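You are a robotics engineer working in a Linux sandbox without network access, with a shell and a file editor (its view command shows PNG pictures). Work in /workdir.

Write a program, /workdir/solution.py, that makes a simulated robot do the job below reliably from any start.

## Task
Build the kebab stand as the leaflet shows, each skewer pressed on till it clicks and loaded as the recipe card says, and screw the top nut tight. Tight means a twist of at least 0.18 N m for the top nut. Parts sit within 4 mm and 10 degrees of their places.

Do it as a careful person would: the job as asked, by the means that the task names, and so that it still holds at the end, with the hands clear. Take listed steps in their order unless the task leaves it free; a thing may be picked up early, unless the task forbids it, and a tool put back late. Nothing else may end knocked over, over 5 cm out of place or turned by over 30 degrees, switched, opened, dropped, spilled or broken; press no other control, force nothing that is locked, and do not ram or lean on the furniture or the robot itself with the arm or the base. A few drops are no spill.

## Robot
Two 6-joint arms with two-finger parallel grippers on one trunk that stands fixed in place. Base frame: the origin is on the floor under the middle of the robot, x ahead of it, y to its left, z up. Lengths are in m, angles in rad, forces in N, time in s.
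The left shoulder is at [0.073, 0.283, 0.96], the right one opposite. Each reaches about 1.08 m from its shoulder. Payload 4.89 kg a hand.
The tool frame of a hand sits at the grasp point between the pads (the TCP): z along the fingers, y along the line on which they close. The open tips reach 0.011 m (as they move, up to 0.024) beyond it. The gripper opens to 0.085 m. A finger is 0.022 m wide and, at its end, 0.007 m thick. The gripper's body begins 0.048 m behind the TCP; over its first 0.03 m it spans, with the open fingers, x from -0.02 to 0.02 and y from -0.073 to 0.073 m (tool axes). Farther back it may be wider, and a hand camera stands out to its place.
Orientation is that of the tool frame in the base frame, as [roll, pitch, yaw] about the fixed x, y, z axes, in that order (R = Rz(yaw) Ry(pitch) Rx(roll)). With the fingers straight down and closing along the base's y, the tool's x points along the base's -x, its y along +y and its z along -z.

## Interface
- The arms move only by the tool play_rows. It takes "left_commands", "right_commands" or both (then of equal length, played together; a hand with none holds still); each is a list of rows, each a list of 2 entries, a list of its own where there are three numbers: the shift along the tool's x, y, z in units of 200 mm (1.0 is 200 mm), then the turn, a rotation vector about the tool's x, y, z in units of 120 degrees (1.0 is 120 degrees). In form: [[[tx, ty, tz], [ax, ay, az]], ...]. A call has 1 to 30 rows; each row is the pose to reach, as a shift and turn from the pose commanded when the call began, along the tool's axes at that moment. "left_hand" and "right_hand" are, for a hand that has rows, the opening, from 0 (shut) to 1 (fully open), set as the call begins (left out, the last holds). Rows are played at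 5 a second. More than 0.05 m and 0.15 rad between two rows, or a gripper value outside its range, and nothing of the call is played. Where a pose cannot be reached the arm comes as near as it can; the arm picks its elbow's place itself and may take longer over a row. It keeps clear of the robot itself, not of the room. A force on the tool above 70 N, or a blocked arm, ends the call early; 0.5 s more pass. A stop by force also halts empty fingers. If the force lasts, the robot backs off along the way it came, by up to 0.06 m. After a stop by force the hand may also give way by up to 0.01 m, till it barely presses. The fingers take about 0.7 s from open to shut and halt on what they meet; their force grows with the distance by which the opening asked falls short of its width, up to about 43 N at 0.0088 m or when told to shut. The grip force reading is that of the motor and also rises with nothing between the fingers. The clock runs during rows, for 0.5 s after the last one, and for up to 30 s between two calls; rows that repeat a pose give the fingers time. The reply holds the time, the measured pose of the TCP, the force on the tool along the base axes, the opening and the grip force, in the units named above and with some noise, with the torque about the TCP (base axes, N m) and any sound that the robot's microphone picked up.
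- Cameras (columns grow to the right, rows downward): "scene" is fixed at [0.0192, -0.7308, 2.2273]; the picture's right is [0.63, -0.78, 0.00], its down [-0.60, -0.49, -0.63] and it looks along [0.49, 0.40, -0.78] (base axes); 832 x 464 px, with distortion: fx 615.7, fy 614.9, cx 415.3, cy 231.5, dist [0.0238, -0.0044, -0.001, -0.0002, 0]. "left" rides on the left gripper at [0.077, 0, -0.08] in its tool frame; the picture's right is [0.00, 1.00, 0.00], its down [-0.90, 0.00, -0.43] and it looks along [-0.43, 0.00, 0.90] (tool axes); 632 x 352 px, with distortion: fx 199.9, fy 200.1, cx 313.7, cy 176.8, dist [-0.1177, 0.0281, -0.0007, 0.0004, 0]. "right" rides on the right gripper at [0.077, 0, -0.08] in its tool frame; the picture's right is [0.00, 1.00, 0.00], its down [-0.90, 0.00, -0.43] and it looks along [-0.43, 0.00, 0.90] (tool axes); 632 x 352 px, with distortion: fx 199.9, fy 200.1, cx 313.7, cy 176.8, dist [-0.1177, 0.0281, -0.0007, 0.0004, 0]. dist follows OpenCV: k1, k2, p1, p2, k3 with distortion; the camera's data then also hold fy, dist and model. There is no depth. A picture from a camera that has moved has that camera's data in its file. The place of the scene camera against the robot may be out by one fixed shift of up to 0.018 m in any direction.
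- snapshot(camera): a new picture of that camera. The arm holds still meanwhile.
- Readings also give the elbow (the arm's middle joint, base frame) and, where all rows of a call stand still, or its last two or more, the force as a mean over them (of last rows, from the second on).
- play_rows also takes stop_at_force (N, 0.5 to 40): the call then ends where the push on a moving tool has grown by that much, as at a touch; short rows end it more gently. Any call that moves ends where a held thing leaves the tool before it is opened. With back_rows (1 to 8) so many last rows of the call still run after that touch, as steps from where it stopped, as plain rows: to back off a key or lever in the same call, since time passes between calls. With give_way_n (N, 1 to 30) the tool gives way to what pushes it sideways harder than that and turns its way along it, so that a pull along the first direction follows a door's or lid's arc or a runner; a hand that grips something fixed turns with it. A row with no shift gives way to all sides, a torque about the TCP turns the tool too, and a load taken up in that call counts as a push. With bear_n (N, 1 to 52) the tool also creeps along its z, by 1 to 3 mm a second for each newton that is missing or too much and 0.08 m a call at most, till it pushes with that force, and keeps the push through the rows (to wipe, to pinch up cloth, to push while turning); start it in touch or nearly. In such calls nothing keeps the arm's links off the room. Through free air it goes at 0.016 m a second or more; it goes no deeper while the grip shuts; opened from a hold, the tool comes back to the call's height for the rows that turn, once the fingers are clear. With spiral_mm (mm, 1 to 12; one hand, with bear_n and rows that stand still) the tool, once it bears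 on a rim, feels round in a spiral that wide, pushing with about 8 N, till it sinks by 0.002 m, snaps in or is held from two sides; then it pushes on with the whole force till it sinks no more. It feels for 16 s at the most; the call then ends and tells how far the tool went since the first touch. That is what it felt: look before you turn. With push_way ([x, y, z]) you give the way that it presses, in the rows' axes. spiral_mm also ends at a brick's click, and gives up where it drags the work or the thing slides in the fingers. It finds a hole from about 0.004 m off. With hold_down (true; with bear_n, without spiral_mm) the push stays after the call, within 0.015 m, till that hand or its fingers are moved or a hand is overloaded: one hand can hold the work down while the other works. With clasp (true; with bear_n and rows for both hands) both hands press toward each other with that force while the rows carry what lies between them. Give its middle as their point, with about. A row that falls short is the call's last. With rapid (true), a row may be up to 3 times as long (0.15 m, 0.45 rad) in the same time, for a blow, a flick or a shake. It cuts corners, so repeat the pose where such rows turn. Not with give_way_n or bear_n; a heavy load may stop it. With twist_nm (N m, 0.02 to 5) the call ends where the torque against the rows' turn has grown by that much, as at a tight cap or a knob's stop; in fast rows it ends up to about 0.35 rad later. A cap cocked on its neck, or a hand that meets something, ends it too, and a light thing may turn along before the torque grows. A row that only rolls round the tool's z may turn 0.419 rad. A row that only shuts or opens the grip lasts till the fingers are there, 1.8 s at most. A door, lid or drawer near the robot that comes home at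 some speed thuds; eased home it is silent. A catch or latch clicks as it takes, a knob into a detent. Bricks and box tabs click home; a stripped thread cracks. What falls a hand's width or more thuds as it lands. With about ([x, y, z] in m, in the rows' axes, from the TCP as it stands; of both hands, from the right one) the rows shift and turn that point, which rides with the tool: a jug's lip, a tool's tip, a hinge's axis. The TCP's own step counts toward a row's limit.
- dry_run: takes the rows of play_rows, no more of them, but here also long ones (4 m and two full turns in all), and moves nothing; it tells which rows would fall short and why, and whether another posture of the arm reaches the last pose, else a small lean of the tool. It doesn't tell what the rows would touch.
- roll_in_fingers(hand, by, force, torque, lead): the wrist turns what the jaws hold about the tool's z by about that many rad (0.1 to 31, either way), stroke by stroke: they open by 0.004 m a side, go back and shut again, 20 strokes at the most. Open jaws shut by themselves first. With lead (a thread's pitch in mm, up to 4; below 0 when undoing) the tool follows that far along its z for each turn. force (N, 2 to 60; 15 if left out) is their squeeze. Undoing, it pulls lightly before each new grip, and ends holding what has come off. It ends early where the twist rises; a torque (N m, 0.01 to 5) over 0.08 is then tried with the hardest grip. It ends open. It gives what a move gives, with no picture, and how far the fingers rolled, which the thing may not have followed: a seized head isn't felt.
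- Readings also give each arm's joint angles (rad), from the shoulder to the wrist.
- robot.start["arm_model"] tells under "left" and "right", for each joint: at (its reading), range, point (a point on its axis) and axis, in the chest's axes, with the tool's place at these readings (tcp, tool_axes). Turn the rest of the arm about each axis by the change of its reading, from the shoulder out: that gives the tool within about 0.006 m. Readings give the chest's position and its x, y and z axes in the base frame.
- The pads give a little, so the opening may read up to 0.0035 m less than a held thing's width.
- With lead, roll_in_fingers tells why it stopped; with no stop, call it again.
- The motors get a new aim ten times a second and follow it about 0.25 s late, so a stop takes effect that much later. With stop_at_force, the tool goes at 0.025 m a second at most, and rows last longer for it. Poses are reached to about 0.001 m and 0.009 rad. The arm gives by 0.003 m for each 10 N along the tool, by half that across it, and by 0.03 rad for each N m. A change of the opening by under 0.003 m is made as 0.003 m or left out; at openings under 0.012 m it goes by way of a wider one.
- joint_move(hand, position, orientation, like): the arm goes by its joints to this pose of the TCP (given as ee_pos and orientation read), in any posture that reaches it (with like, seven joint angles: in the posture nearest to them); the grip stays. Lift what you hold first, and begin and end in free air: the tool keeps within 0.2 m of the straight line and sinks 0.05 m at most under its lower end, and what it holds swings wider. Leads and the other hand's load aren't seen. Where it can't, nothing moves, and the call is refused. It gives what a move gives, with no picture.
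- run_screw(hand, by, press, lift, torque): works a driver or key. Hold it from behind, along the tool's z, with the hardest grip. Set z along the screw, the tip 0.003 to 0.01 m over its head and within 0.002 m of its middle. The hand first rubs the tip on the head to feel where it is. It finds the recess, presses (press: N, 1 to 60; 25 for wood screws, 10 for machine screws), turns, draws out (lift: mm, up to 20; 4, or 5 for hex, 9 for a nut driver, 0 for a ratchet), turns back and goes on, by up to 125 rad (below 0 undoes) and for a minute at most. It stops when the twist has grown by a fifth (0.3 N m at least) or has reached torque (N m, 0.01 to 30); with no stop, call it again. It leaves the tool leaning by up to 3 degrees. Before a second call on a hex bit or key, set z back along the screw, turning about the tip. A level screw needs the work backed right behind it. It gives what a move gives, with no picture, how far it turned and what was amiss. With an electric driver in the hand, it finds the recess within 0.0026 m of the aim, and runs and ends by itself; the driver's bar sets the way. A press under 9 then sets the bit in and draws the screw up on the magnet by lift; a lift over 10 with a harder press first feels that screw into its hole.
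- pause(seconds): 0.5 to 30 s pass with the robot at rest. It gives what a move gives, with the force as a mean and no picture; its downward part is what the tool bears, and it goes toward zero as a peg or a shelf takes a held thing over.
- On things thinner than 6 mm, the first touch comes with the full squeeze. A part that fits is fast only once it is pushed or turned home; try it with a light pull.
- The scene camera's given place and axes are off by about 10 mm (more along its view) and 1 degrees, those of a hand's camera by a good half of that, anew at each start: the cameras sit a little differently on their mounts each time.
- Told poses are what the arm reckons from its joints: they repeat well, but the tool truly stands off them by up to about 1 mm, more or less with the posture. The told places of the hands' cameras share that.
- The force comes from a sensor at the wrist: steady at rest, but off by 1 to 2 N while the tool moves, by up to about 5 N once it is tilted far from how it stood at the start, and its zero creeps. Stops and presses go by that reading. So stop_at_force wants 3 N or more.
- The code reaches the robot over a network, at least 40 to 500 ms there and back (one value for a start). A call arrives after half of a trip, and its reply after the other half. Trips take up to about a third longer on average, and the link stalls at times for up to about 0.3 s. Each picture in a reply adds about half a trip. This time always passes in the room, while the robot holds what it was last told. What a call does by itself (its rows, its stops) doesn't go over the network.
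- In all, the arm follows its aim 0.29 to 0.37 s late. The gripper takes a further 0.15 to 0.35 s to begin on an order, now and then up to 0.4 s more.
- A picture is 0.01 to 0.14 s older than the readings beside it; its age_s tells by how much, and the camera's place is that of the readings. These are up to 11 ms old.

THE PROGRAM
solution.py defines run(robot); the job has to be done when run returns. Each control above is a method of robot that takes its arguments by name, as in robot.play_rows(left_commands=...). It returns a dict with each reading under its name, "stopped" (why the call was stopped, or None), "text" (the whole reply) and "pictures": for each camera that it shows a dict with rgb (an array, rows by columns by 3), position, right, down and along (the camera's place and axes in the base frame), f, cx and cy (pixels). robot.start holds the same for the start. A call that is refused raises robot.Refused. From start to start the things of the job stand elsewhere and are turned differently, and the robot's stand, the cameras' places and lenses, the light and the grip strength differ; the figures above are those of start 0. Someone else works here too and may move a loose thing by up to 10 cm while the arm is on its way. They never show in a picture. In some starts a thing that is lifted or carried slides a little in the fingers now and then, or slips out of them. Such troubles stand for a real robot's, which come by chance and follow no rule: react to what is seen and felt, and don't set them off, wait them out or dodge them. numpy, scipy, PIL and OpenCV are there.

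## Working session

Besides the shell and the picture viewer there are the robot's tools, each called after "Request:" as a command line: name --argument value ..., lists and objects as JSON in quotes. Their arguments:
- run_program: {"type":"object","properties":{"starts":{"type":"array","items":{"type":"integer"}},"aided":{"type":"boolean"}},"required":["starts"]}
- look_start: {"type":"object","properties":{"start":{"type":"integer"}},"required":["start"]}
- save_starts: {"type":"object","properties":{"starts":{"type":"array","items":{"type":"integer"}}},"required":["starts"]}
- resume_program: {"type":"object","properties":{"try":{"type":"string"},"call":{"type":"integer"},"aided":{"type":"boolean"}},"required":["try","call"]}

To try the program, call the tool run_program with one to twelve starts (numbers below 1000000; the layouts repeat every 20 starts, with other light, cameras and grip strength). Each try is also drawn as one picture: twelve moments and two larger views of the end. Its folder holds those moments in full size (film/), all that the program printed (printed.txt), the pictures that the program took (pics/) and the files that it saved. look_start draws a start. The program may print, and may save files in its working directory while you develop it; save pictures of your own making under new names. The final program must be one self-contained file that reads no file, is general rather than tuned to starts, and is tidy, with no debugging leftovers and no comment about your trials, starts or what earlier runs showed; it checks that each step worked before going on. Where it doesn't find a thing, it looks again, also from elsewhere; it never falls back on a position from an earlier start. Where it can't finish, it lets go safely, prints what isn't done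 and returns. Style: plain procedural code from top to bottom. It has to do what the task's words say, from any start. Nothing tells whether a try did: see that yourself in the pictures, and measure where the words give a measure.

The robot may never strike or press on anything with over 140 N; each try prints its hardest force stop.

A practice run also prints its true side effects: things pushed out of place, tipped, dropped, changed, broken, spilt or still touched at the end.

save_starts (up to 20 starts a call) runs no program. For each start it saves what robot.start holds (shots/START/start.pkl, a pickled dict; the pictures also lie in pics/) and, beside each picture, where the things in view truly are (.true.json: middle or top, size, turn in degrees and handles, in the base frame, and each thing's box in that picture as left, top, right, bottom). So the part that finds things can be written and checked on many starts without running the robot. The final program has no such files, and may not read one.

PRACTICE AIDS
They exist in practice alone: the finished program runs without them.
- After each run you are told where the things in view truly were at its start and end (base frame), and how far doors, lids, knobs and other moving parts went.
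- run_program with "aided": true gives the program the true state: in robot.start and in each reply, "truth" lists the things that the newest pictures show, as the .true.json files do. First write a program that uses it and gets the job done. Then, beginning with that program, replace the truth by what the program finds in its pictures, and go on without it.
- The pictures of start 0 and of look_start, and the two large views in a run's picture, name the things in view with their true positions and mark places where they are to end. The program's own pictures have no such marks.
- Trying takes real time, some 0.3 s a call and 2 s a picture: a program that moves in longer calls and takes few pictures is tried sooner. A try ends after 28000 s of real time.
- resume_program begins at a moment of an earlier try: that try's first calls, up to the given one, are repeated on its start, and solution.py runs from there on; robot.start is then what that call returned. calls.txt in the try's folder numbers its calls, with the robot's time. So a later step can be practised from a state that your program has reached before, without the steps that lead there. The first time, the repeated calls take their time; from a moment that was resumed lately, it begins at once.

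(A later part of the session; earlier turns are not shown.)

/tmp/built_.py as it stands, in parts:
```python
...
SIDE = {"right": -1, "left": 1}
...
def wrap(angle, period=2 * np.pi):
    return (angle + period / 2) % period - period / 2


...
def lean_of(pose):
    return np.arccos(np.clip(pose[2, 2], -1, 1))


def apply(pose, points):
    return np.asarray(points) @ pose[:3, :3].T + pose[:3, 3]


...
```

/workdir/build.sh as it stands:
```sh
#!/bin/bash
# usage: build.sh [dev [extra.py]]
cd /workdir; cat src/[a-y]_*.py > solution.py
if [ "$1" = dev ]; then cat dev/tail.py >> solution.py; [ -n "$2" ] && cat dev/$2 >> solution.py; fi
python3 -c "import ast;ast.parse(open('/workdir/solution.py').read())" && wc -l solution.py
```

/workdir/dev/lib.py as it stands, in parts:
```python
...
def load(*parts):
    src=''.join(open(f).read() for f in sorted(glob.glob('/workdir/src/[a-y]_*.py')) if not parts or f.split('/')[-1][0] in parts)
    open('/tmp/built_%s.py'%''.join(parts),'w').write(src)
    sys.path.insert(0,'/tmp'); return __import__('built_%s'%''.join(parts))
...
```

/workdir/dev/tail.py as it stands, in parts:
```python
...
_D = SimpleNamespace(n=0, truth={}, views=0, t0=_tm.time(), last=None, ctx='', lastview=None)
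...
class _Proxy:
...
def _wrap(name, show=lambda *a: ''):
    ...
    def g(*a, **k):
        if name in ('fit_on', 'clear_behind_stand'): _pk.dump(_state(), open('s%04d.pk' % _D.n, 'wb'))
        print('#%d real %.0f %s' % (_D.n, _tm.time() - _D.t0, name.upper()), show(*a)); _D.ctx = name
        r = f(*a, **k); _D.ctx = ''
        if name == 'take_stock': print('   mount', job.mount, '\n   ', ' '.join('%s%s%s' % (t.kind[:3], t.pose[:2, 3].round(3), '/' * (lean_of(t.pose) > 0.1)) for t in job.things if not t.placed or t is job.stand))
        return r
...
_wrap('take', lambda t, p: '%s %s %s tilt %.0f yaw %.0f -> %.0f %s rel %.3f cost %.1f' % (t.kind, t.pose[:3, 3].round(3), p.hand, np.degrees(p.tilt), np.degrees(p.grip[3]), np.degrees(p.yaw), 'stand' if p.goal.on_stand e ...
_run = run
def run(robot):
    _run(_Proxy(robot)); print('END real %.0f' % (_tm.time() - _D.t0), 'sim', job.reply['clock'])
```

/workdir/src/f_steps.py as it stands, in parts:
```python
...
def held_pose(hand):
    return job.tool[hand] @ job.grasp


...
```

```bash
cd /workdir; wc -l src/* dev/tail.py; python3 - <<'E'
p='dev/tail.py'; s=open(p).read()
s=s.replace("'/' * (lean_of(t.pose) > 0.1)","'/' * int(lean_of(t.pose) > 0.1)")
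a=s.index('_run = run')
s=s[:a]+'''_run = run
_out = open('log.txt', 'w'); _print = print
def print(*a):
    _print(*a, file=_out, flush=True)
    if str(a[0]).startswith(('Trouble', 'END', 'CRASH', 'Not done')): _print('#%d' % _D.n, *[str(x)[:110] for x in a])
def run(robot):
    import traceback
    try: _run(_Proxy(robot))
    except Exception as e: print('CRASH', repr(e)); print(' ' + traceback.format_exc())
    print('END real %.0f' % (_tm.time() - _D.t0))
'''
open(p,'w').write(s)
E
cat > dev/mock.py <<'E'
"""kinematic stand-in for the robot: finds plain coding errors only"""
import sys,os,pickle,numpy as np
from scipy.spatial.transform import Rotation as R
os.makedirs('/tmp/mock',exist_ok=True); os.chdir('/tmp/mock'); sys.path.insert(0,'/workdir'); import solution as S
s=int(sys.argv[1]); st=pickle.load(open('/workdir/shots/%d/start.pkl'%s,'rb'))
sys.path.insert(0,'/workdir/dev'); L=pickle.load(open('/workdir/runs/%s_start%d/log.pkl'%('011' if s<10 else '012',s),'rb'))
class Robot:
    Refused=Exception
    def __init__(r): r.start=st; r.r=dict(st); r.yaw={'left':0,'right':0}; r.turned=0
    def snapshot(r,camera): return dict(pictures={camera:L[12]['pic']},truth=[])
    def play_rows(r,**k):
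        h='left' if 'left_commands' in k else 'right'; rows=np.array(k[h+'_commands']); d=dict(r.r); d['stopped']=None; d['heard']=None
        assert len(rows)<=30,len(rows)
        P=np.r_[[np.zeros(3)],rows[:,0]*0.2]; Q=R.from_rotvec(np.r_[[np.zeros(3)],rows[:,1]*np.radians(120)])
        assert np.linalg.norm(np.diff(P,axis=0),axis=1).max()<0.05 and (Q[:-1].inv()*Q[1:]).magnitude().max()<0.15,'row too long'
        R0=R.from_euler('xyz',d[h+'_orientation']); p=d[h+'_ee_pos']+R0.apply(P[-1])
        for q in Q[1:]:
            M=(R0*q).as_matrix(); r.yaw[h]+=S.wrap(np.arctan2(-M[0,1],M[1,1])-r.yaw[h])
        J=S.job
        if 'stop_at_force' in k and J.held and J.held.kind not in S.FOODS:
            seat={'skewer':0.751,'holder':0.86,'cup':0.878,'nut':0.9065}[J.held.kind]; z=S.held_pose(h)[2,3]+p[2]-d[h+'_ee_pos'][2]
            if z<seat: p[2]+=seat-z; d['stopped']='stopped: the force'
        if 'twist_nm' in k:
            r.turned+=1
            if r.turned>10: d['stopped']='stopped: twist'
        if 'bear_n' in k: d['heard']='snap'
        if h+'_hand' in k:
            w=k[h+'_hand']*0.085; k2=sys._getframe(4).f_locals
            d[h+'_gripper_width']=k2.get('width',w) if w<k2.get('width',0) else w; d[h+'_gripper_force']=10
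        d[h+'_ee_pos']=p.round(4); d[h+'_orientation']=(R0*Q[-1]).as_euler('xyz'); d[h+'_joint angles']=[0]*6+[S.SIDE[h]*r.yaw[h]]; d['clock']+=0.2*len(rows)+0.7
        r.r=d; return d
def stock(views):
    J=S.job; J.things,J.signs,J.board,J.table=pickle.load(open('/tmp/world%d.pkl'%s,'rb'))
    for t in J.things: t.placed=t.kind=='stand'
    J.stand=[t for t in J.things if t.placed][0]
S.take_stock=stock; S.calibrate=lambda *a:None; S._measure=lambda k,p,*a,**kw:(p,1.0)
S.read_recipe=lambda v:[['corn','onion','courgette','tomato'],['onion','courgette','tomato','corn'],['courgette','tomato','corn','onion']]
for name in getattr(S,'MOCK_OFF',()): setattr(S,name,lambda *a,**k:None)
S.run(Robot()); os.system('rm -f /tmp/mock/*.pk; tail -%s /tmp/mock/log.txt | cut -c1-150'%(sys.argv[2] if len(sys.argv)>2 else 12))
E
./build.sh dev; OMP_NUM_THREADS=1 python3 dev/mock.py 0
```

```text
  112 src/a_head.py
  470 src/b_vision.py
  291 src/c_plan.py
   83 src/d_move.py
   95 src/e_survey.py
  266 src/f_steps.py
   65 dev/tail.py
 1382 total
1389 solution.py
  #502 t807 r hand=0.0 [0.8473 0.0015 0.9406] F [0.0, 0.0, 0.0] Tz 0.0 w 0.033 10  
  #503 t810 r twist=0.1 [0.8467 0.0027 0.9404] F [0.0, 0.0, 0.0] Tz 0.0 w 0.033 10  
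  #504 t811 r hand=0.553 [0.8467 0.0027 0.9404] F [0.0, 0.0, 0.0] Tz 0.0 w 0.047 10  
  #506 t814 r hand=0.0 [0.8473 0.0015 0.9404] F [0.0, 0.0, 0.0] Tz 0.0 w 0.033 10  
  #507 t817 r twist=0.1 [0.8467 0.0027 0.9403] F [0.0, 0.0, 0.0] Tz 0.0 w 0.033 10 STOP  twist 
  #508 t818 r hand=0.553 [0.8467 0.0027 0.9403] F [0.0, 0.0, 0.0] Tz 0.0 w 0.047 10  
  #509 t818 r hand=0.0 [0.8467 0.0027 0.9403] F [0.0, 0.0, 0.0] Tz 0.0 w 0.033 10  
  #510 t820 r bear=12 push= [0.8467 0.0027 0.9403] F [0.0, 0.0, 0.0] Tz 0.0 w 0.033 10  snap
  #511 t825 r twist=0.26 [0.8468 0.0031 0.9403] F [0.0, 0.0, 0.0] Tz 0.0 w 0.033 10 STOP  twist 
  #512 t826 r hand=0.553 [0.8468 0.0031 0.9403] F [0.0, 0.0, 0.0] Tz 0.0 w 0.047 10  
  #514 measure stand q1.00 moved [0. 0. 0.] 0.0 no truth
END real 32
#516 END real 32
```

Request:
run_program --starts '[10,15,0,4]' --aided true

```text
start 10: the program ran to its end; ended at 1204 s after 497 calls; force stops 0; side effects: kebab tomato1 broken; picture: runs/014_start10/film.png
truly, at the start (base frame, m): kebab stand middle [0.79, -0.05, 0.826], turned -90.0 degrees; corn wheel middle [0.669, 0.131, 0.761], turned 28.0 degrees; onion round middle [0.929, 0.049, 0.748], turned 144.0 degrees; courgette round middle [0.969, 0.274, 0.749], turned -19.0 degrees; tomato chunk middle [0.883, 0.496, 0.751], turned 77.0 degrees; courgette round middle [0.868, 0.345, 0.757], turned -114.0 degrees; tomato chunk middle [0.82, 0.183, 0.759], turned 13.0 degrees; corn wheel middle [0.634, 0.029, 0.753], turned 21.0 degrees; onion round middle [0.742, 0.28, 0.756], turned 89.0 degrees; onion round middle [0.693, 0.398, 0.753], turned 10.0 degrees; courgette round middle [0.801, 0.111, 0.755], turned 19.0 degrees; tomato chunk middle [0.804, 0.433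, 0.751], turned -27.0 degrees; corn wheel middle [0.664, 0.253, 0.761], turned -164.0 degrees; three-armed holder middle [0.852, -0.359, 0.749], turned -25.0 degrees; butter cup middle [0.779, -0.531, 0.751], turned -178.0 degrees; upright skewer middle [0.692, -0.215, 0.811], turned -85.0 degrees
truly, at the end (base frame, m): kebab stand middle [0.789, -0.05, 0.826], turned -89.0 degrees; corn wheel middle [0.669, 0.131, 0.761], turned 28.0 degrees; onion round middle [0.762, 0.024, 0.803], turned 145.0 degrees; courgette round middle [0.84, -0.019, 0.795], turned -19.0 degrees; tomato chunk middle [0.883, 0.496, 0.751], turned 78.0 degrees; courgette round middle [0.764, -0.066, 0.778], turned -116.0 degrees; tomato chunk middle [0.82, 0.183, 0.759], turned 13.0 degrees; corn wheel middle [0.634, 0.029, 0.753], turned 21.0 degrees; onion round middle [0.84, -0.019, 0.777], turned 94.0 degrees; onion round middle [0.693, 0.398, 0.753], turned 10.0 degrees; courgette round middle [0.801, 0.111, 0.755], turned 19.0 degrees; tomato chunk middle [0.804, 0.433, 0.751], turned -27.0 degrees; corn wheel middle [0.763, 0.024, 0.781], turned -162.0 degrees; three-armed holder middle [0.852, -0.359, 0.749], turned -25.0 degrees; butter cup middle [0.779, -0.531, 0.751], turned -178.0 degrees; upright skewer middle [0.763, -0.066, 0.816], turned -84.0 degrees
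#185 Trouble: the courgette slipped out of the left hand.
#298 Trouble: the thing slipped out of the left hand.
#346 Trouble: the fingers have not got the tomato.
#396 Trouble: the fingers have not got the tomato.
#446 Trouble: the fingers have not got the tomato.
#494 Trouble: the fingers have not got the tomato.
#497 END real 1134

start 15: the program ran to its end; ended at 914 s after 373 calls; force stops 0; side effects: none; picture: runs/014_start15/film.png
truly, at the start (base frame, m): kebab stand middle [0.891, -0.166, 0.826], turned 171.0 degrees; corn wheel middle [0.705, 0.331, 0.753], turned 130.0 degrees; onion round middle [0.81, -0.009, 0.748], turned -54.0 degrees; courgette round middle [0.949, 0.06, 0.757], turned -48.0 degrees; tomato chunk middle [0.878, 0.349, 0.751], turned 91.0 degrees; courgette round middle [0.89, -0.013, 0.749], turned 97.0 degrees; tomato chunk middle [0.685, 0.251, 0.757], turned 15.0 degrees; corn wheel middle [0.705, -0.078, 0.753], turned -41.0 degrees; onion round middle [0.715, 0.016, 0.753], turned -50.0 degrees; onion round middle [0.793, 0.34, 0.748], turned 76.0 degrees; courgette round middle [1.041, 0.265, 0.749], turned -96.0 degrees; tomato chunk middle [1.055, 0.342, 0.751], turned 151.0 degrees; corn wheel middle [0.868, 0.279, 0.761], turned 85.0 degrees; three-armed holder middle [0.864, -0.397, 0.749], turned 116.0 degrees; butter cup middle [0.836, -0.52, 0.751], turned 46.0 degrees; upright skewer middle [0.714, -0.308, 0.811], turned -95.0 degrees
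truly, at the end (base frame, m): kebab stand middle [0.891, -0.166, 0.826], turned 171.0 degrees; corn wheel middle [0.705, 0.331, 0.753], turned 130.0 degrees; onion round middle [0.81, -0.009, 0.748], turned -54.0 degrees; courgette round middle [0.949, 0.06, 0.757], turned -48.0 degrees; tomato chunk middle [0.878, 0.349, 0.751], turned 91.0 degrees; courgette round middle [0.89, -0.013, 0.749], turned 97.0 degrees; tomato chunk middle [0.685, 0.251, 0.757], turned 15.0 degrees; corn wheel middle [0.705, -0.078, 0.753], turned -41.0 degrees; onion round middle [0.715, 0.016, 0.753], turned -50.0 degrees; onion round middle [0.793, 0.34, 0.748], turned 76.0 degrees; courgette round middle [1.041, 0.265, 0.749], turned -96.0 degrees; tomato chunk middle [1.055, 0.342, 0.751], turned 151.0 degrees; corn wheel middle [0.868, 0.279, 0.761], turned 85.0 degrees; three-armed holder middle [0.864, -0.397, 0.749], turned 116.0 degrees; butter cup middle [0.836, -0.52, 0.751], turned 46.0 degrees; upright skewer middle [0.912, -0.222, 0.816], turned -95.0 degrees
#133 Trouble: the skewer does not go on.
#202 Trouble: no skewer is to be seen.
#242 Trouble: no skewer is to be seen.
#285 Trouble: no skewer is to be seen.
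#328 Trouble: no skewer is to be seen.
#369 Trouble: no skewer is to be seen.
#373 END real 825

start 0: the program ran to its end; ended at 2214 s after 939 calls; force stops 0; side effects: none; picture: runs/014_start0/film.png
truly, at the start (base frame, m): kebab stand middle [0.847, -0.027, 0.826], turned -91.0 degrees; corn wheel middle [0.694, 0.452, 0.753], turned 173.0 degrees; onion round middle [0.675, 0.08, 0.748], turned -133.0 degrees; courgette round middle [0.725, 0.339, 0.755], turned 138.0 degrees; tomato chunk middle [0.993, 0.124, 0.759], turned -79.0 degrees; courgette round middle [1.038, -0.06, 0.749], turned -23.0 degrees; tomato chunk middle [0.8, 0.451, 0.751], turned 34.0 degrees; corn wheel middle [0.724, 0.234, 0.76], turned 81.0 degrees; onion round middle [0.903, 0.184, 0.756], turned 77.0 degrees; onion round middle [0.847, 0.339, 0.756], turned 48.0 degrees; courgette round middle [0.984, 0.366, 0.757], turned 34.0 degrees; tomato chunk middle [1.013, 0.242, 0.759], turned 85.0 degrees; corn wheel middle [0.803, 0.182, 0.761], turned 148.0 degrees; three-armed holder middle [0.914, -0.288, 0.749], turned 106.0 degrees; butter cup middle [0.943, -0.452, 0.751], turned 15.0 degrees; upright skewer middle [0.723, -0.228, 0.811], turned -90.0 degrees
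truly, at the end (base frame, m): kebab stand middle [0.756, -0.323, 0.826], turned -30.0 degrees; corn wheel middle [0.678, -0.309, 0.781], turned 136.0 degrees; onion round middle [0.758, -0.264, 0.777], turned -135.0 degrees; courgette round middle [0.679, -0.308, 0.821], turned 142.0 degrees; tomato chunk middle [0.679, -0.309, 0.841], turned -71.0 degrees; courgette round middle [0.756, -0.355, 0.778], turned -17.0 degrees; tomato chunk middle [0.755, -0.354, 0.798], turned 33.0 degrees; corn wheel middle [0.758, -0.264, 0.839], turned 79.0 degrees; onion round middle [0.757, -0.354, 0.844], turned 106.0 degrees; onion round middle [0.679, -0.308, 0.803], turned 47.0 degrees; courgette round middle [0.758, -0.265, 0.795], turned 46.0 degrees; tomato chunk middle [0.758, -0.265, 0.815], turned 54.0 degrees; corn wheel middle [0.757, -0.354, 0.822], turned 172.0 degrees; three-armed holder middle [0.718, -0.309, 0.869], turned 91.0 degrees; butter cup middle [0.731, -0.309, 0.889], turned 15.0 degrees; upright skewer middle [0.756, -0.354, 0.816], turned -117.0 degrees
#108 Trouble: the skewer is no longer where it was.
#212 Trouble: the corn is no longer where it was.
#344 Trouble: the courgette slipped out of the left hand.
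#501 Trouble: the tomato slipped out of the left hand.
#597 Trouble: the tomato slipped out of the left hand.
#766 Trouble: no hand can bring the nut to its place.
#808 Trouble: no hand can bring the nut to its place.
#851 Trouble: no hand can bring the nut to its place.
#892 Trouble: no hand can bring the nut to its place.
#935 Trouble: no hand can bring the nut to its place.
#939 END real 2217

start 4: the program ran to its end; ended at 1633 s after 742 calls; force stops 0; side effects: none; picture: runs/014_start4/film.png
truly, at the start (base frame, m): kebab stand middle [0.777, -0.019, 0.826], turned -5.0 degrees; corn wheel middle [0.57, 0.02, 0.753], turned 116.0 degrees; onion round middle [0.785, 0.489, 0.748], turned 90.0 degrees; courgette round middle [0.855, 0.277, 0.757], turned -109.0 degrees; tomato chunk middle [0.763, 0.272, 0.759], turned 111.0 degrees; courgette round middle [0.724, 0.188, 0.757], turned -115.0 degrees; tomato chunk middle [0.953, 0.19, 0.751], turned -134.0 degrees; corn wheel middle [0.6, 0.352, 0.761], turned -100.0 degrees; onion round middle [0.574, 0.214, 0.756], turned -91.0 degrees; onion round middle [0.602, 0.273, 0.756], turned 94.0 degrees; courgette round middle [0.753, 0.372, 0.757], turned 98.0 degrees; tomato chunk middle [0.963, 0.365, 0.751], turned -35.0 degrees; corn wheel middle [0.706, 0.491, 0.753], turned -111.0 degrees; three-armed holder middle [0.797, -0.211, 0.749], turned 111.0 degrees; butter cup middle [0.868, -0.357, 0.751], turned -49.0 degrees; upright skewer middle [0.608, -0.182, 0.811], turned -67.0 degrees
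truly, at the end (base frame, m): kebab stand middle [0.777, -0.025, 0.826], turned -16.0 degrees; corn wheel middle [0.763, 0.034, 0.839], turned 105.0 degrees; onion round middle [0.762, 0.034, 0.777], turned 81.0 degrees; courgette round middle [0.763, 0.033, 0.795], turned -118.0 degrees; tomato chunk middle [0.762, 0.033, 0.815], turned 101.0 degrees; courgette round middle [0.697, -0.029, 0.821], turned -126.0 degrees; tomato chunk middle [0.698, -0.029, 0.841], turned -143.0 degrees; corn wheel middle [0.785, -0.055, 0.822], turned -109.0 degrees; onion round middle [0.785, -0.054, 0.844], turned -106.0 degrees; onion round middle [0.697, -0.029, 0.803], turned 83.0 degrees; courgette round middle [0.785, -0.053, 0.778], turned 89.0 degrees; tomato chunk middle [0.784, -0.053, 0.798], turned -45.0 degrees; corn wheel middle [0.698, -0.03, 0.781], turned -128.0 degrees; three-armed holder middle [0.736, -0.02, 0.869], turned 105.0 degrees; butter cup middle [0.748, -0.017, 0.889], turned -60.0 degrees; upright skewer middle [0.784, -0.054, 0.816], turned -79.0 degrees
#150 Trouble: the corn slipped out of the left hand.
#204 Trouble: the corn slipped out of the left hand.
#256 Trouble: the corn slipped out of the left hand.
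#577 Trouble: the holder slipped out of the right hand.
#742 END real 2003
```

```bash
cd /workdir/runs; cut -c1-175 014_start10/log.txt | grep -v "r hand=1.0\|l hand=1.0" | head -150
```

```text
#2 real 5 SURVEY 
#42 real 82 TAKE_STOCK 
   mount {'right': array([-0.0052, -0.0015,  0.0003, -0.0094,  0.0041, -0.0021]), 'left': array([-0.0011,  0.0007, -0.0078,  0.0055, -0.0019,  0.0096])} 
    sta[ 0.79 -0.02] ske[ 0.701 -0.315] ske[ 0.696 -0.265] ske[ 0.692 -0.215] hol[ 0.847 -0.372] cup[ 0.78  -0.532] nut[ 0.729 -0.439] cor[0.634 0.029] cor[0.669 0.131] cor[0.
#45 real 114 CLEAR_BEHIND_STAND 
#45 real 114 FIT_ON ('skewer', 0)
#45 real 114 TAKE skewer [ 0.701 -0.315  0.745] right tilt 0 yaw 100 -> 100 stand rel 0.750 cost 0.2
  #48 t139 r hand=0.224 [ 0.7002 -0.3152  0.9124] F [0.3, -0.7, 0.0] Tz -0.03 w 0.0188 0.1  
  #49 measure skewer q1.00 moved [ 0.1 -0.3  0. ] 0.0 err [   8.8 -100.1   -0. ] tilt 0
  #51 t145 r stop=4 [ 0.7011 -0.3151  0.8565] F [0.2, -0.1, 0.3] Tz 0.01 w 0.0188 0.0  
  #52 t146 r hand=0.0 [ 0.7011 -0.3151  0.8567] F [0.4, -0.3, 0.3] Tz 0.01 w 0.0048 30.8  
  #53 measure skewer q0.97 moved [0.  0.1 0. ] 0.0 err [   8.8 -100.    -0. ] tilt 0
  #55 held skewer in take: err [  8.5 -99.9  35.1] tilt 0
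  #60 held skewer in thread: err [ 71.7 239.6  29.8] tilt 0
  #60 measure stand q0.97 moved [-0.2 -0.5  0. ] -2.1 err [-0.6  0.2  0. ] yaw -2.2 tilt 0
  #64 t168 r stop=4 [0.7647 0.0255 0.8629] F [-0.3, -0.4, 0.8] Tz 0.0 w 0.0048 31.3 STOP  the force on the tool changed by as m 
  #65 t170 r hand=0.224 [0.7647 0.0255 0.8629] F [0.0, -0.3, 0.6] Tz 0.0 w 0.0188 0.1  
  #67 t173 r hand=0.0 [0.7651 0.0259 0.9178] F [0.2, 0.2, 0.0] Tz 0.0 w 0.0 27.2  
  #71 t179 r stop=4 [0.7695 0.0265 0.9071] F [0.0, -0.4, 1.1] Tz 0.0 w 0.0 27.7 STOP  the force on the tool changed by as m 
  #72 t181 r bear=15 push= [0.7698 0.0263 0.9001] F [-2.6, -1.5, 16.0] Tz 0.0 w 0.0 28.0  snap
  #74 t184 r hand=0.471 [0.7696 0.0264 0.9173] F [0.1, -0.2, -0.3] Tz -0.02 w 0.04 0.0  
  #75 measure stand q1.00 moved [-1.1 -0.5  0. ] 2.7 err [-0.2 -0.2 -0. ] yaw -0.4 tilt 0
#75 real 167 FIT_ON ('skewer', 1)
#75 real 167 TAKE skewer [ 0.696 -0.265  0.745] right tilt 0 yaw 60 -> 40 stand rel 0.750 cost 0.2
  #79 t194 r hand=0.224 [ 0.6962 -0.2648  0.9121] F [0.0, 0.2, 0.2] Tz 0.01 w 0.0188 0.1  
  #80 measure skewer q0.96 moved [ 0.1 -0.1  0. ] 0.0 err [  4.4 -50.2  -0. ] tilt 0
  #82 t200 r stop=4 [ 0.6966 -0.265   0.8569] F [0.2, -0.4, 0.0] Tz 0.01 w 0.0188 0.2  
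  #83 t202 r hand=0.0 [ 0.6966 -0.265   0.8569] F [0.1, -0.4, 0.0] Tz 0.0 w 0.0048 30.7  
  #84 measure skewer q0.96 moved [0.  0.1 0. ] 0.0 err [  4.4 -50.1  -0. ] tilt 0
  #86 held skewer in take: err [  3.6 -50.9  35.3] tilt 0
  #90 held skewer in thread: err [147.6 194.7  30.6] tilt 0
  #90 measure stand q0.98 moved [0.  0.3 0. ] 0.2 err [-0.2  0.  -0. ] yaw -0.2 tilt 0
  #92 t217 r stop=4 [ 0.8396 -0.0201  0.863 ] F [0.2, -0.5, 1.1] Tz 0.01 w 0.0048 31.0 STOP  the force on the tool changed by as m 
  #93 t218 r hand=0.224 [ 0.8396 -0.0201  0.863 ] F [0.4, -0.4, 0.3] Tz 0.0 w 0.0188 0.0  
  #95 t222 r hand=0.0 [ 0.8399 -0.0201  0.9182] F [0.2, -0.5, -0.3] Tz -0.01 w 0.0 26.9  
  #99 t228 r stop=4 [ 0.8427 -0.0221  0.9071] F [0.1, 0.3, 0.7] Tz 0.0 w 0.0 27.2 STOP  the force on the tool changed by as m 
  #100 t230 r bear=15 push= [ 0.8431 -0.0218  0.9068] F [0.2, 0.0, 15.0] Tz -0.01 w 0.0 27.4  
  #101 t232 r bear=25 push= [ 0.8428 -0.0224  0.9058] F [-3.3, -1.5, 25.8] Tz 0.01 w 0.0 26.9  snap
  #103 t236 r hand=0.471 [ 0.8424 -0.0226  0.9163] F [0.3, -0.4, 0.0] Tz -0.02 w 0.04 0.0  
  #104 measure stand q0.99 moved [-0.1 -0.2  0. ] 0.1 err [-0.3 -0.2 -0. ] yaw -0.2 tilt 0
#104 real 215 FIT_ON ('skewer', 2)
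#104 real 215 TAKE skewer [ 0.692 -0.215  0.745] right tilt 0 yaw 70 -> 70 stand rel 0.750 cost 0.4
  #109 t247 r hand=0.224 [ 0.6924 -0.2152  0.9116] F [0.4, 0.1, 0.6] Tz -0.02 w 0.0188 0.1  
  #110 measure skewer q0.97 moved [-0.  -0.2  0. ] 0.0 err [-0.  -0.5 -0. ] tilt 0
  #112 t253 r stop=4 [ 0.6919 -0.2158  0.8568] F [0.1, -0.1, 0.3] Tz -0.01 w 0.0188 0.0  
  #113 t255 r hand=0.0 [ 0.6919 -0.2159  0.8569] F [0.3, -0.5, 0.2] Tz -0.01 w 0.0048 31.2  
  #114 measure skewer q0.96 moved [-0.2  0.   0. ] 0.0 err [-0.2 -0.5 -0. ] tilt 0
  #116 held skewer in take: err [-0.2 -0.6 -0.2] tilt 0
  #118 held skewer in thread: err [-0.9  0.1 -0.2] tilt 1
  #118 measure stand q1.00 moved [-0.3 -0.6  0. ] 0.2 err [-0.7 -0.8 -0. ] yaw -0.0 tilt 0
  #122 t268 r stop=4 [ 0.7622 -0.0672  0.8632] F [0.0, -0.5, 0.1] Tz 0.0 w 0.0048 30.5 STOP  the force on the tool changed by as m 
  #123 t270 r hand=0.224 [ 0.7622 -0.0672  0.8632] F [0.1, -0.6, -0.3] Tz 0.0 w 0.0188 0.0  
  #125 t274 r hand=0.0 [ 0.7619 -0.0672  0.9182] F [0.5, -0.1, -0.3] Tz -0.04 w 0.0 27.7  
  #129 t279 r stop=4 [ 0.7653 -0.0682  0.907 ] F [0.0, -0.3, 1.3] Tz 0.0 w 0.0 26.9 STOP  the force on the tool changed by as m 
  #130 t281 r bear=15 push= [ 0.7662 -0.068   0.907 ] F [0.0, -0.6, 15.0] Tz -0.01 w 0.0 27.0  
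  #131 t284 r bear=25 push= [ 0.7655 -0.0681  0.9056] F [-3.5, -2.2, 24.9] Tz -0.02 w 0.0 27.1  snap
  #133 t287 r hand=0.471 [ 0.7655 -0.0683  0.9177] F [0.0, -0.4, -0.6] Tz -0.02 w 0.04 0.1  
  #134 measure stand q0.97 moved [ 0.  -0.3  0. ] 0.0 err [-0.6 -1.  -0. ] yaw -0.0 tilt 0
#134 real 259 FIT_ON ('corn', 0)
#134 real 263 TAKE corn [0.664 0.253 0.748] left tilt 0 yaw 100 -> 100 stand rel 0.820 cost 0.7
  #137 t303 l hand=0.729 [0.6638 0.2531 0.8307] F [0.1, 0.2, 0.2] Tz -0.01 w 0.0624 0.1  
  #138 measure corn q1.00 moved [-0. -0.  0.] 0.0 err [ 0.3 -0.5  0. ] tilt 0
  #140 t309 l stop=4 [0.6647 0.252  0.7758] F [0.1, 0.2, 0.6] Tz 0.01 w 0.0624 0.0  
  #141 t311 l hand=0.529 [0.6647 0.252  0.776 ] F [-0.1, 0.0, 0.4] Tz 0.01 w 0.0476 9.9  
  #142 measure corn q0.94 moved [-0.  -0.2  0. ] 0.0 err [ 0.3 -0.7  0. ] tilt 0
  #144 held corn in take: err [ 0.2 -0.6 -0. ] tilt 0
  #147 held corn in thread: err [-0.5 -0.7 -0.3] tilt 1
  #147 measure stand q1.00 moved [0.5 0.7 0. ] -0.2 err [-0.1 -0.3 -0. ] yaw -0.2 tilt 0
  #151 t328 l stop=4 [0.7625 0.0234 0.8956] F [0.3, 0.1, 0.0] Tz -0.01 w 0.0476 9.4  
  #152 t331 l stop=4 [0.7631 0.0232 0.8476] F [0.2, 0.0, 0.0] Tz 0.01 w 0.0476 9.3  
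  #153 t332 l hand=0.729 [0.763  0.0232 0.8476] F [0.4, 0.1, 0.5] Tz 0.01 w 0.062 0.0  
  #155 measure stand q1.00 moved [-0.   0.1  0. ] -0.1 err [-0.1 -0.2 -0. ] yaw -0.3 tilt 0
#155 real 311 FIT_ON ('onion', 1)
#155 real 312 TAKE onion [0.741 0.28  0.748] left tilt 5 yaw 20 -> 20 stand rel 0.820 cost 1.1
  #157 t343 l hand=0.694 [0.7402 0.28   0.8334] F [-0.1, -0.3, 0.1] Tz 0.0 w 0.0592 0.1  
  #158 measure onion q0.94 moved [0.1 0.4 0. ] 0.0 err [-0.6  0.4  0.5] tilt 0
  #160 t349 l stop=4 [0.7398 0.2796 0.7766] F [0.2, 0.1, 0.7] Tz 0.0 w 0.0592 0.1  
  #161 t350 l hand=0.494 [0.7398 0.2796 0.7768] F [0.2, 0.1, 0.8] Tz -0.01 w 0.044 3.9  
  #162 measure onion q0.79 moved [-0.2  0.5  0. ] 0.0 err [-0.8 -0.1 -0.5] tilt 0
  #164 held onion in take: err [-0.2  0.3  0.1] tilt 0
  #167 held onion in thread: err [-0.5  0.7 -0.8] tilt 0
  #167 measure stand q1.00 moved [0.3 0.2 0. ] 0.1 err [ 0.2 -0.1 -0. ] yaw -0.2 tilt 0
  #171 t367 l stop=4 [ 0.8392 -0.0215  0.8974] F [0.2, 0.1, 0.0] Tz 0.01 w 0.044 3.8  
  #172 t370 l stop=4 [ 0.8394 -0.0211  0.848 ] F [0.3, 0.2, 0.2] Tz 0.01 w 0.044 3.6  
  #173 t372 l hand=0.694 [ 0.8394 -0.0211  0.8481] F [0.2, 0.4, 0.5] Tz 0.0 w 0.0592 0.0  
  #175 measure stand q1.00 moved [0.2 0.1 0. ] 0.0 err [ 0.4  0.  -0. ] yaw -0.2 tilt 0
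#175 real 354 FIT_ON ('courgette', 2)
#175 real 356 TAKE courgette [0.868 0.345 0.748] left tilt 0 yaw 70 -> 70 stand rel 0.820 cost 1.3
  #178 t385 l hand=0.647 [0.8677 0.3448 0.8309] F [0.0, -0.4, 0.2] Tz 0.0 w 0.0552 0.0  
  #179 measure courgette q0.79 moved [-0.5  0.3  0. ] 0.0 err [-0.9  0.3  0.5] tilt 0
  #181 t391 l stop=4 [0.8676 0.345  0.7752] F [0.7, -0.3, 0.2] Tz 0.0 w 0.0552 0.1  
  #183 t394 l hand=0.447 [0.8669 0.3458 0.7766] F [0.6, 0.0, 0.3] Tz -0.01 w 0.0392 13.1  
  #184 measure courgette q0.66 moved [-1.3  1.1  0. ] 0.0 err [-1.1  0.4 -0.5] tilt 0
  #185 t396 l  [0.8666 0.3457 0.7947] F [0.2, 0.1, -0.2] Tz -0.03 w 0.0396 3.4 STOP  the held thing left the tool; the com 
Trouble: the courgette slipped out of the left hand.
#185 real 374 BACK_OFF 
  #186 t397 l hand=0.631 [0.8667 0.3459 0.7944] F [0.4, 0.0, 0.0] Tz -0.03 w 0.0544 0.0  
#187 real 377 SURVEY 
#227 real 457 TAKE_STOCK 
   mount {'right': array([-0.0052, -0.0015,  0.0003, -0.0094,  0.0041, -0.0021]), 'left': array([-0.0011,  0.0007, -0.0078,  0.0055, -0.0019,  0.0096])} 
    sta[ 0.788 -0.02 ] hol[ 0.847 -0.372] cup[ 0.78  -0.532] nut[ 0.729 -0.439] cor[0.634 0.029] cor[0.669 0.131] oni[0.693 0.395]/ oni[0.929 0.048] cou[0.866 0.345] cou[0.801
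#227 real 465 FIT_ON ('courgette', 2)
#227 real 467 TAKE courgette [0.866 0.345 0.748] left tilt 0 yaw 70 -> 70 stand rel 0.820 cost 1.4
  #231 t523 l hand=0.647 [0.8661 0.3439 0.83  ] F [-0.5, 0.3, 0.1] Tz -0.02 w 0.0552 0.0  
  #232 measure courgette q0.80 moved [-0.1  0.5  0. ] 0.0 err [-0.8 -0.2  0.5] tilt 0
  #234 t529 l stop=4 [0.8658 0.346  0.7761] F [-0.3, 0.2, 0.6] Tz -0.01 w 0.0552 0.0  
  #235 t530 l hand=0.447 [0.8659 0.346  0.7761] F [-0.3, 0.2, 0.8] Tz -0.01 w 0.04 4.8  
  #236 measure courgette q0.79 moved [-0.7  0.1  0. ] 0.0 err [-0.5 -0.1 -0.5] tilt 0
  #238 held courgette in take: err [-0.9 -0.1  0.6] tilt 0
  #241 held courgette in thread: err [-0.6 -0.6  0.1] tilt 1
  #241 measure stand q1.00 moved [ 0.2 -0.5  0. ] 0.2 err [-0.1 -0.4  0. ] yaw -0.0 tilt 0
  #243 t546 l stop=4 [ 0.7639 -0.0665  0.8959] F [0.2, 0.1, 0.2] Tz 0.0 w 0.04 4.3  
  #244 t549 l stop=4 [ 0.7642 -0.0663  0.8478] F [0.2, 0.0, 0.0] Tz -0.02 w 0.04 4.2  
  #245 t550 l hand=0.647 [ 0.7642 -0.0664  0.848 ] F [0.1, 0.0, 0.6] Tz -0.01 w 0.0556 0.0  
  #247 measure stand q0.97 moved [-0.2 -0.5  0. ] -0.1 err [-0.3 -0.9  0. ] yaw -0.1 tilt 0
#247 real 523 FIT_ON ('onion', 0)
#247 real 524 TAKE onion [0.929 0.048 0.74 ] left tilt -15 yaw 100 -> 100 stand rel 0.810 cost 1.2
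  #251 t564 l hand=0.694 [0.9282 0.0524 0.8246] F [0.3, 0.5, 0.3] Tz -0.04 w 0.0596 0.1  
  #252 measure onion q0.96 moved [0.6 0.3 0. ] 0.0 err [ 0.5 -0.4  0.5] tilt 0
  #254 t569 l stop=4 [0.9291 0.0518 0.7695] F [0.3, 0.4, 0.2] Tz -0.04 w 0.0596 0.1  
  #255 t571 l hand=0.494 [0.9291 0.0518 0.7697] F [0.3, 0.6, 1.2] Tz -0.04 w 0.0436 5.2  
  #256 measure onion q0.88 moved [-0.2  0.2  0. ] 0.0 err [ 0.3 -0.2  0.5] tilt 0
  #258 held onion in take: err [ 0.2 -0.3  0.4] tilt 0
  #261 held onion in thread: err [ 0.3 -0.5  0.4] tilt 1
  #261 measure stand q1.00 moved [0.4 0.7 0. ] -0.1 err [ 0.1 -0.1  0. ] yaw -0.1 tilt 0
  #265 t588 l stop=4 [0.7621 0.0271 0.8977] F [0.4, 0.2, 0.4] Tz -0.05 w 0.0436 5.2  
  #266 t591 l stop=4 [0.7619 0.027  0.8396] F [-0.1, 0.0, 0.3] Tz 0.0 w 0.0436 5.3  
  #267 t593 l hand=0.694 [0.7619 0.0271 0.8397] F [0.1, 0.2, 0.5] Tz 0.0 w 0.0588 0.1  
  #269 measure stand q1.00 moved [-0.2  0.   0. ] -0.0 err [-0.1 -0.1 -0. ] yaw -0.2 tilt 0
#269 real 569 FIT_ON ('courgette', 1)
#269 real 570 TAKE courgette [0.969 0.274 0.74 ] left tilt 5 yaw 10 -> 10 stand rel 0.810 cost 1.4
  #272 t606 l hand=0.647 [0.9681 0.2734 0.824 ] F [-0.4, 0.3, 0.1] Tz -0.02 w 0.0548 0.1  
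  #273 measure courgette q0.87 moved [0.8 0.3 0. ] 0.0 err [1.2 0.2 0.5] tilt 0
  #275 t612 l stop=4 [0.9695 0.274  0.7695] F [-0.4, 0.0, 0.8] Tz -0.01 w 0.0548 0.1  
  #277 t614 l hand=0.447 [0.9679 0.2739 0.7686] F [-0.3, 0.3, 0.8] Tz -0.01 w 0.0396 5.0  
  #278 measure courgette q0.77 moved [-0.3  0.3  0. ] 0.0 err [ 0.9  0.5 -0.5] tilt 0
  #280 held courgette in take: err [ 0.2  0.3 -0. ] tilt 0
  #283 held courgette in thread: err [0.4 0.4 0.4] tilt 0
  #283 measure stand q1.00 moved [0.4 0.1 0. ] 0.0 err [ 0.3 -0.  -0. ] yaw -0.2 tilt 0
  #287 t632 l stop=4 [ 0.8387 -0.0203  0.8965] F [-0.3, 0.3, 0.3] Tz 0.0 w 0.0396 3.9  
  #288 t635 l stop=4 [ 0.8392 -0.0207  0.8386] F [-0.1, 0.3, 0.5] Tz -0.02 w 0.0396 4.8  
  #289 t636 l hand=0.647 [ 0.8392 -0.0207  0.8387] F [-0.2, 0.1, 0.4] Tz -0.01 w 0.0552 0.0  
  #291 measure stand q1.00 moved [ 0.2 -0.1  0. ] 0.1 err [ 0.5 -0.1 -0. ] yaw -0.1 tilt 0
#291 real 615 FIT_ON ('tomato', 2)
#291 real 619 TAKE tomato [0.883 0.496 0.74 ] left tilt 0 yaw 70 -> 70 stand rel 0.820 cost 1.3
  #294 t653 l hand=0.635 [0.8819 0.4964 0.8235] F [-0.2, 0.0, 0.2] Tz 0.0 w 0.0552 0.1  
  #295 measure tomato q1.00 moved [-0.   0.6  0. ] 0.0 err [-0.3  0.3  0. ] tilt 0
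  #297 t659 l stop=4 [0.8828 0.4957 0.7681] F [-0.2, 0.3, 1.0] Tz 0.0 w 0.0552 0.1  
  #298 t661 l hand=0.435 [0.8828 0.4957 0.7685] F [0.0, 0.4, 0.7] Tz -0.01 w 0.0436 1.5 STOP  the held thing left the tool; the com 
Trouble: the thing slipped out of the left hand.
```

```bash
cd /workdir && ls && ls src dev runs | head -100 && cat build.sh && wc -l src/*
```

```text
build.sh
dev
pics
runs
shots
solution.py
src
start0
dev:
base.py
c1.py
c2.py
c3.py
c4.py
cam.py
d1.py
d2.py
d3.py
d4.py
d5.py
d6.py
data.py
e1.py
e2.py
e3.py
e4.py
e5.py
e6.py
e7.py
e8.py
helpers.py
lib.py
mock.py
mont.py
n1.py
p1.py
p2.py
p3.py
shp.py
tail.py
v1.py
v2.py
v3.py
v4.py
v5.py
v6.py

runs:
002_start1
003_start10
004_start10
005_start10
006_start10
007_start10
008_start10
009_start10
010_start10
011_start0
011_start1
011_start2
011_start3
011_start4
011_start5
011_start6
011_start7
011_start8
011_start9
012_start10
012_start11
012_start12
012_start13
012_start14
012_start15
012_start16
012_start17
012_start18
012_start19
013_start0
013_start10
013_start15
013_start4
014_start0
014_start10
014_start15
014_start4

src:
a_head.py
b_vision.py
c_plan.py
d_move.py
e_survey.py
f_steps.py
#!/bin/bash
# usage: build.sh [dev [extra.py]]
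cd /workdir; cat src/[a-y]_*.py > solution.py
if [ "$1" = dev ]; then cat dev/tail.py >> solution.py; [ -n "$2" ] && cat dev/$2 >> solution.py; fi
python3 -c "import ast;ast.parse(open('/workdir/solution.py').read())" && wc -l solution.py
  112 src/a_head.py
  470 src/b_vision.py
  291 src/c_plan.py
   83 src/d_move.py
   95 src/e_survey.py
  266 src/f_steps.py
 1317 total
```

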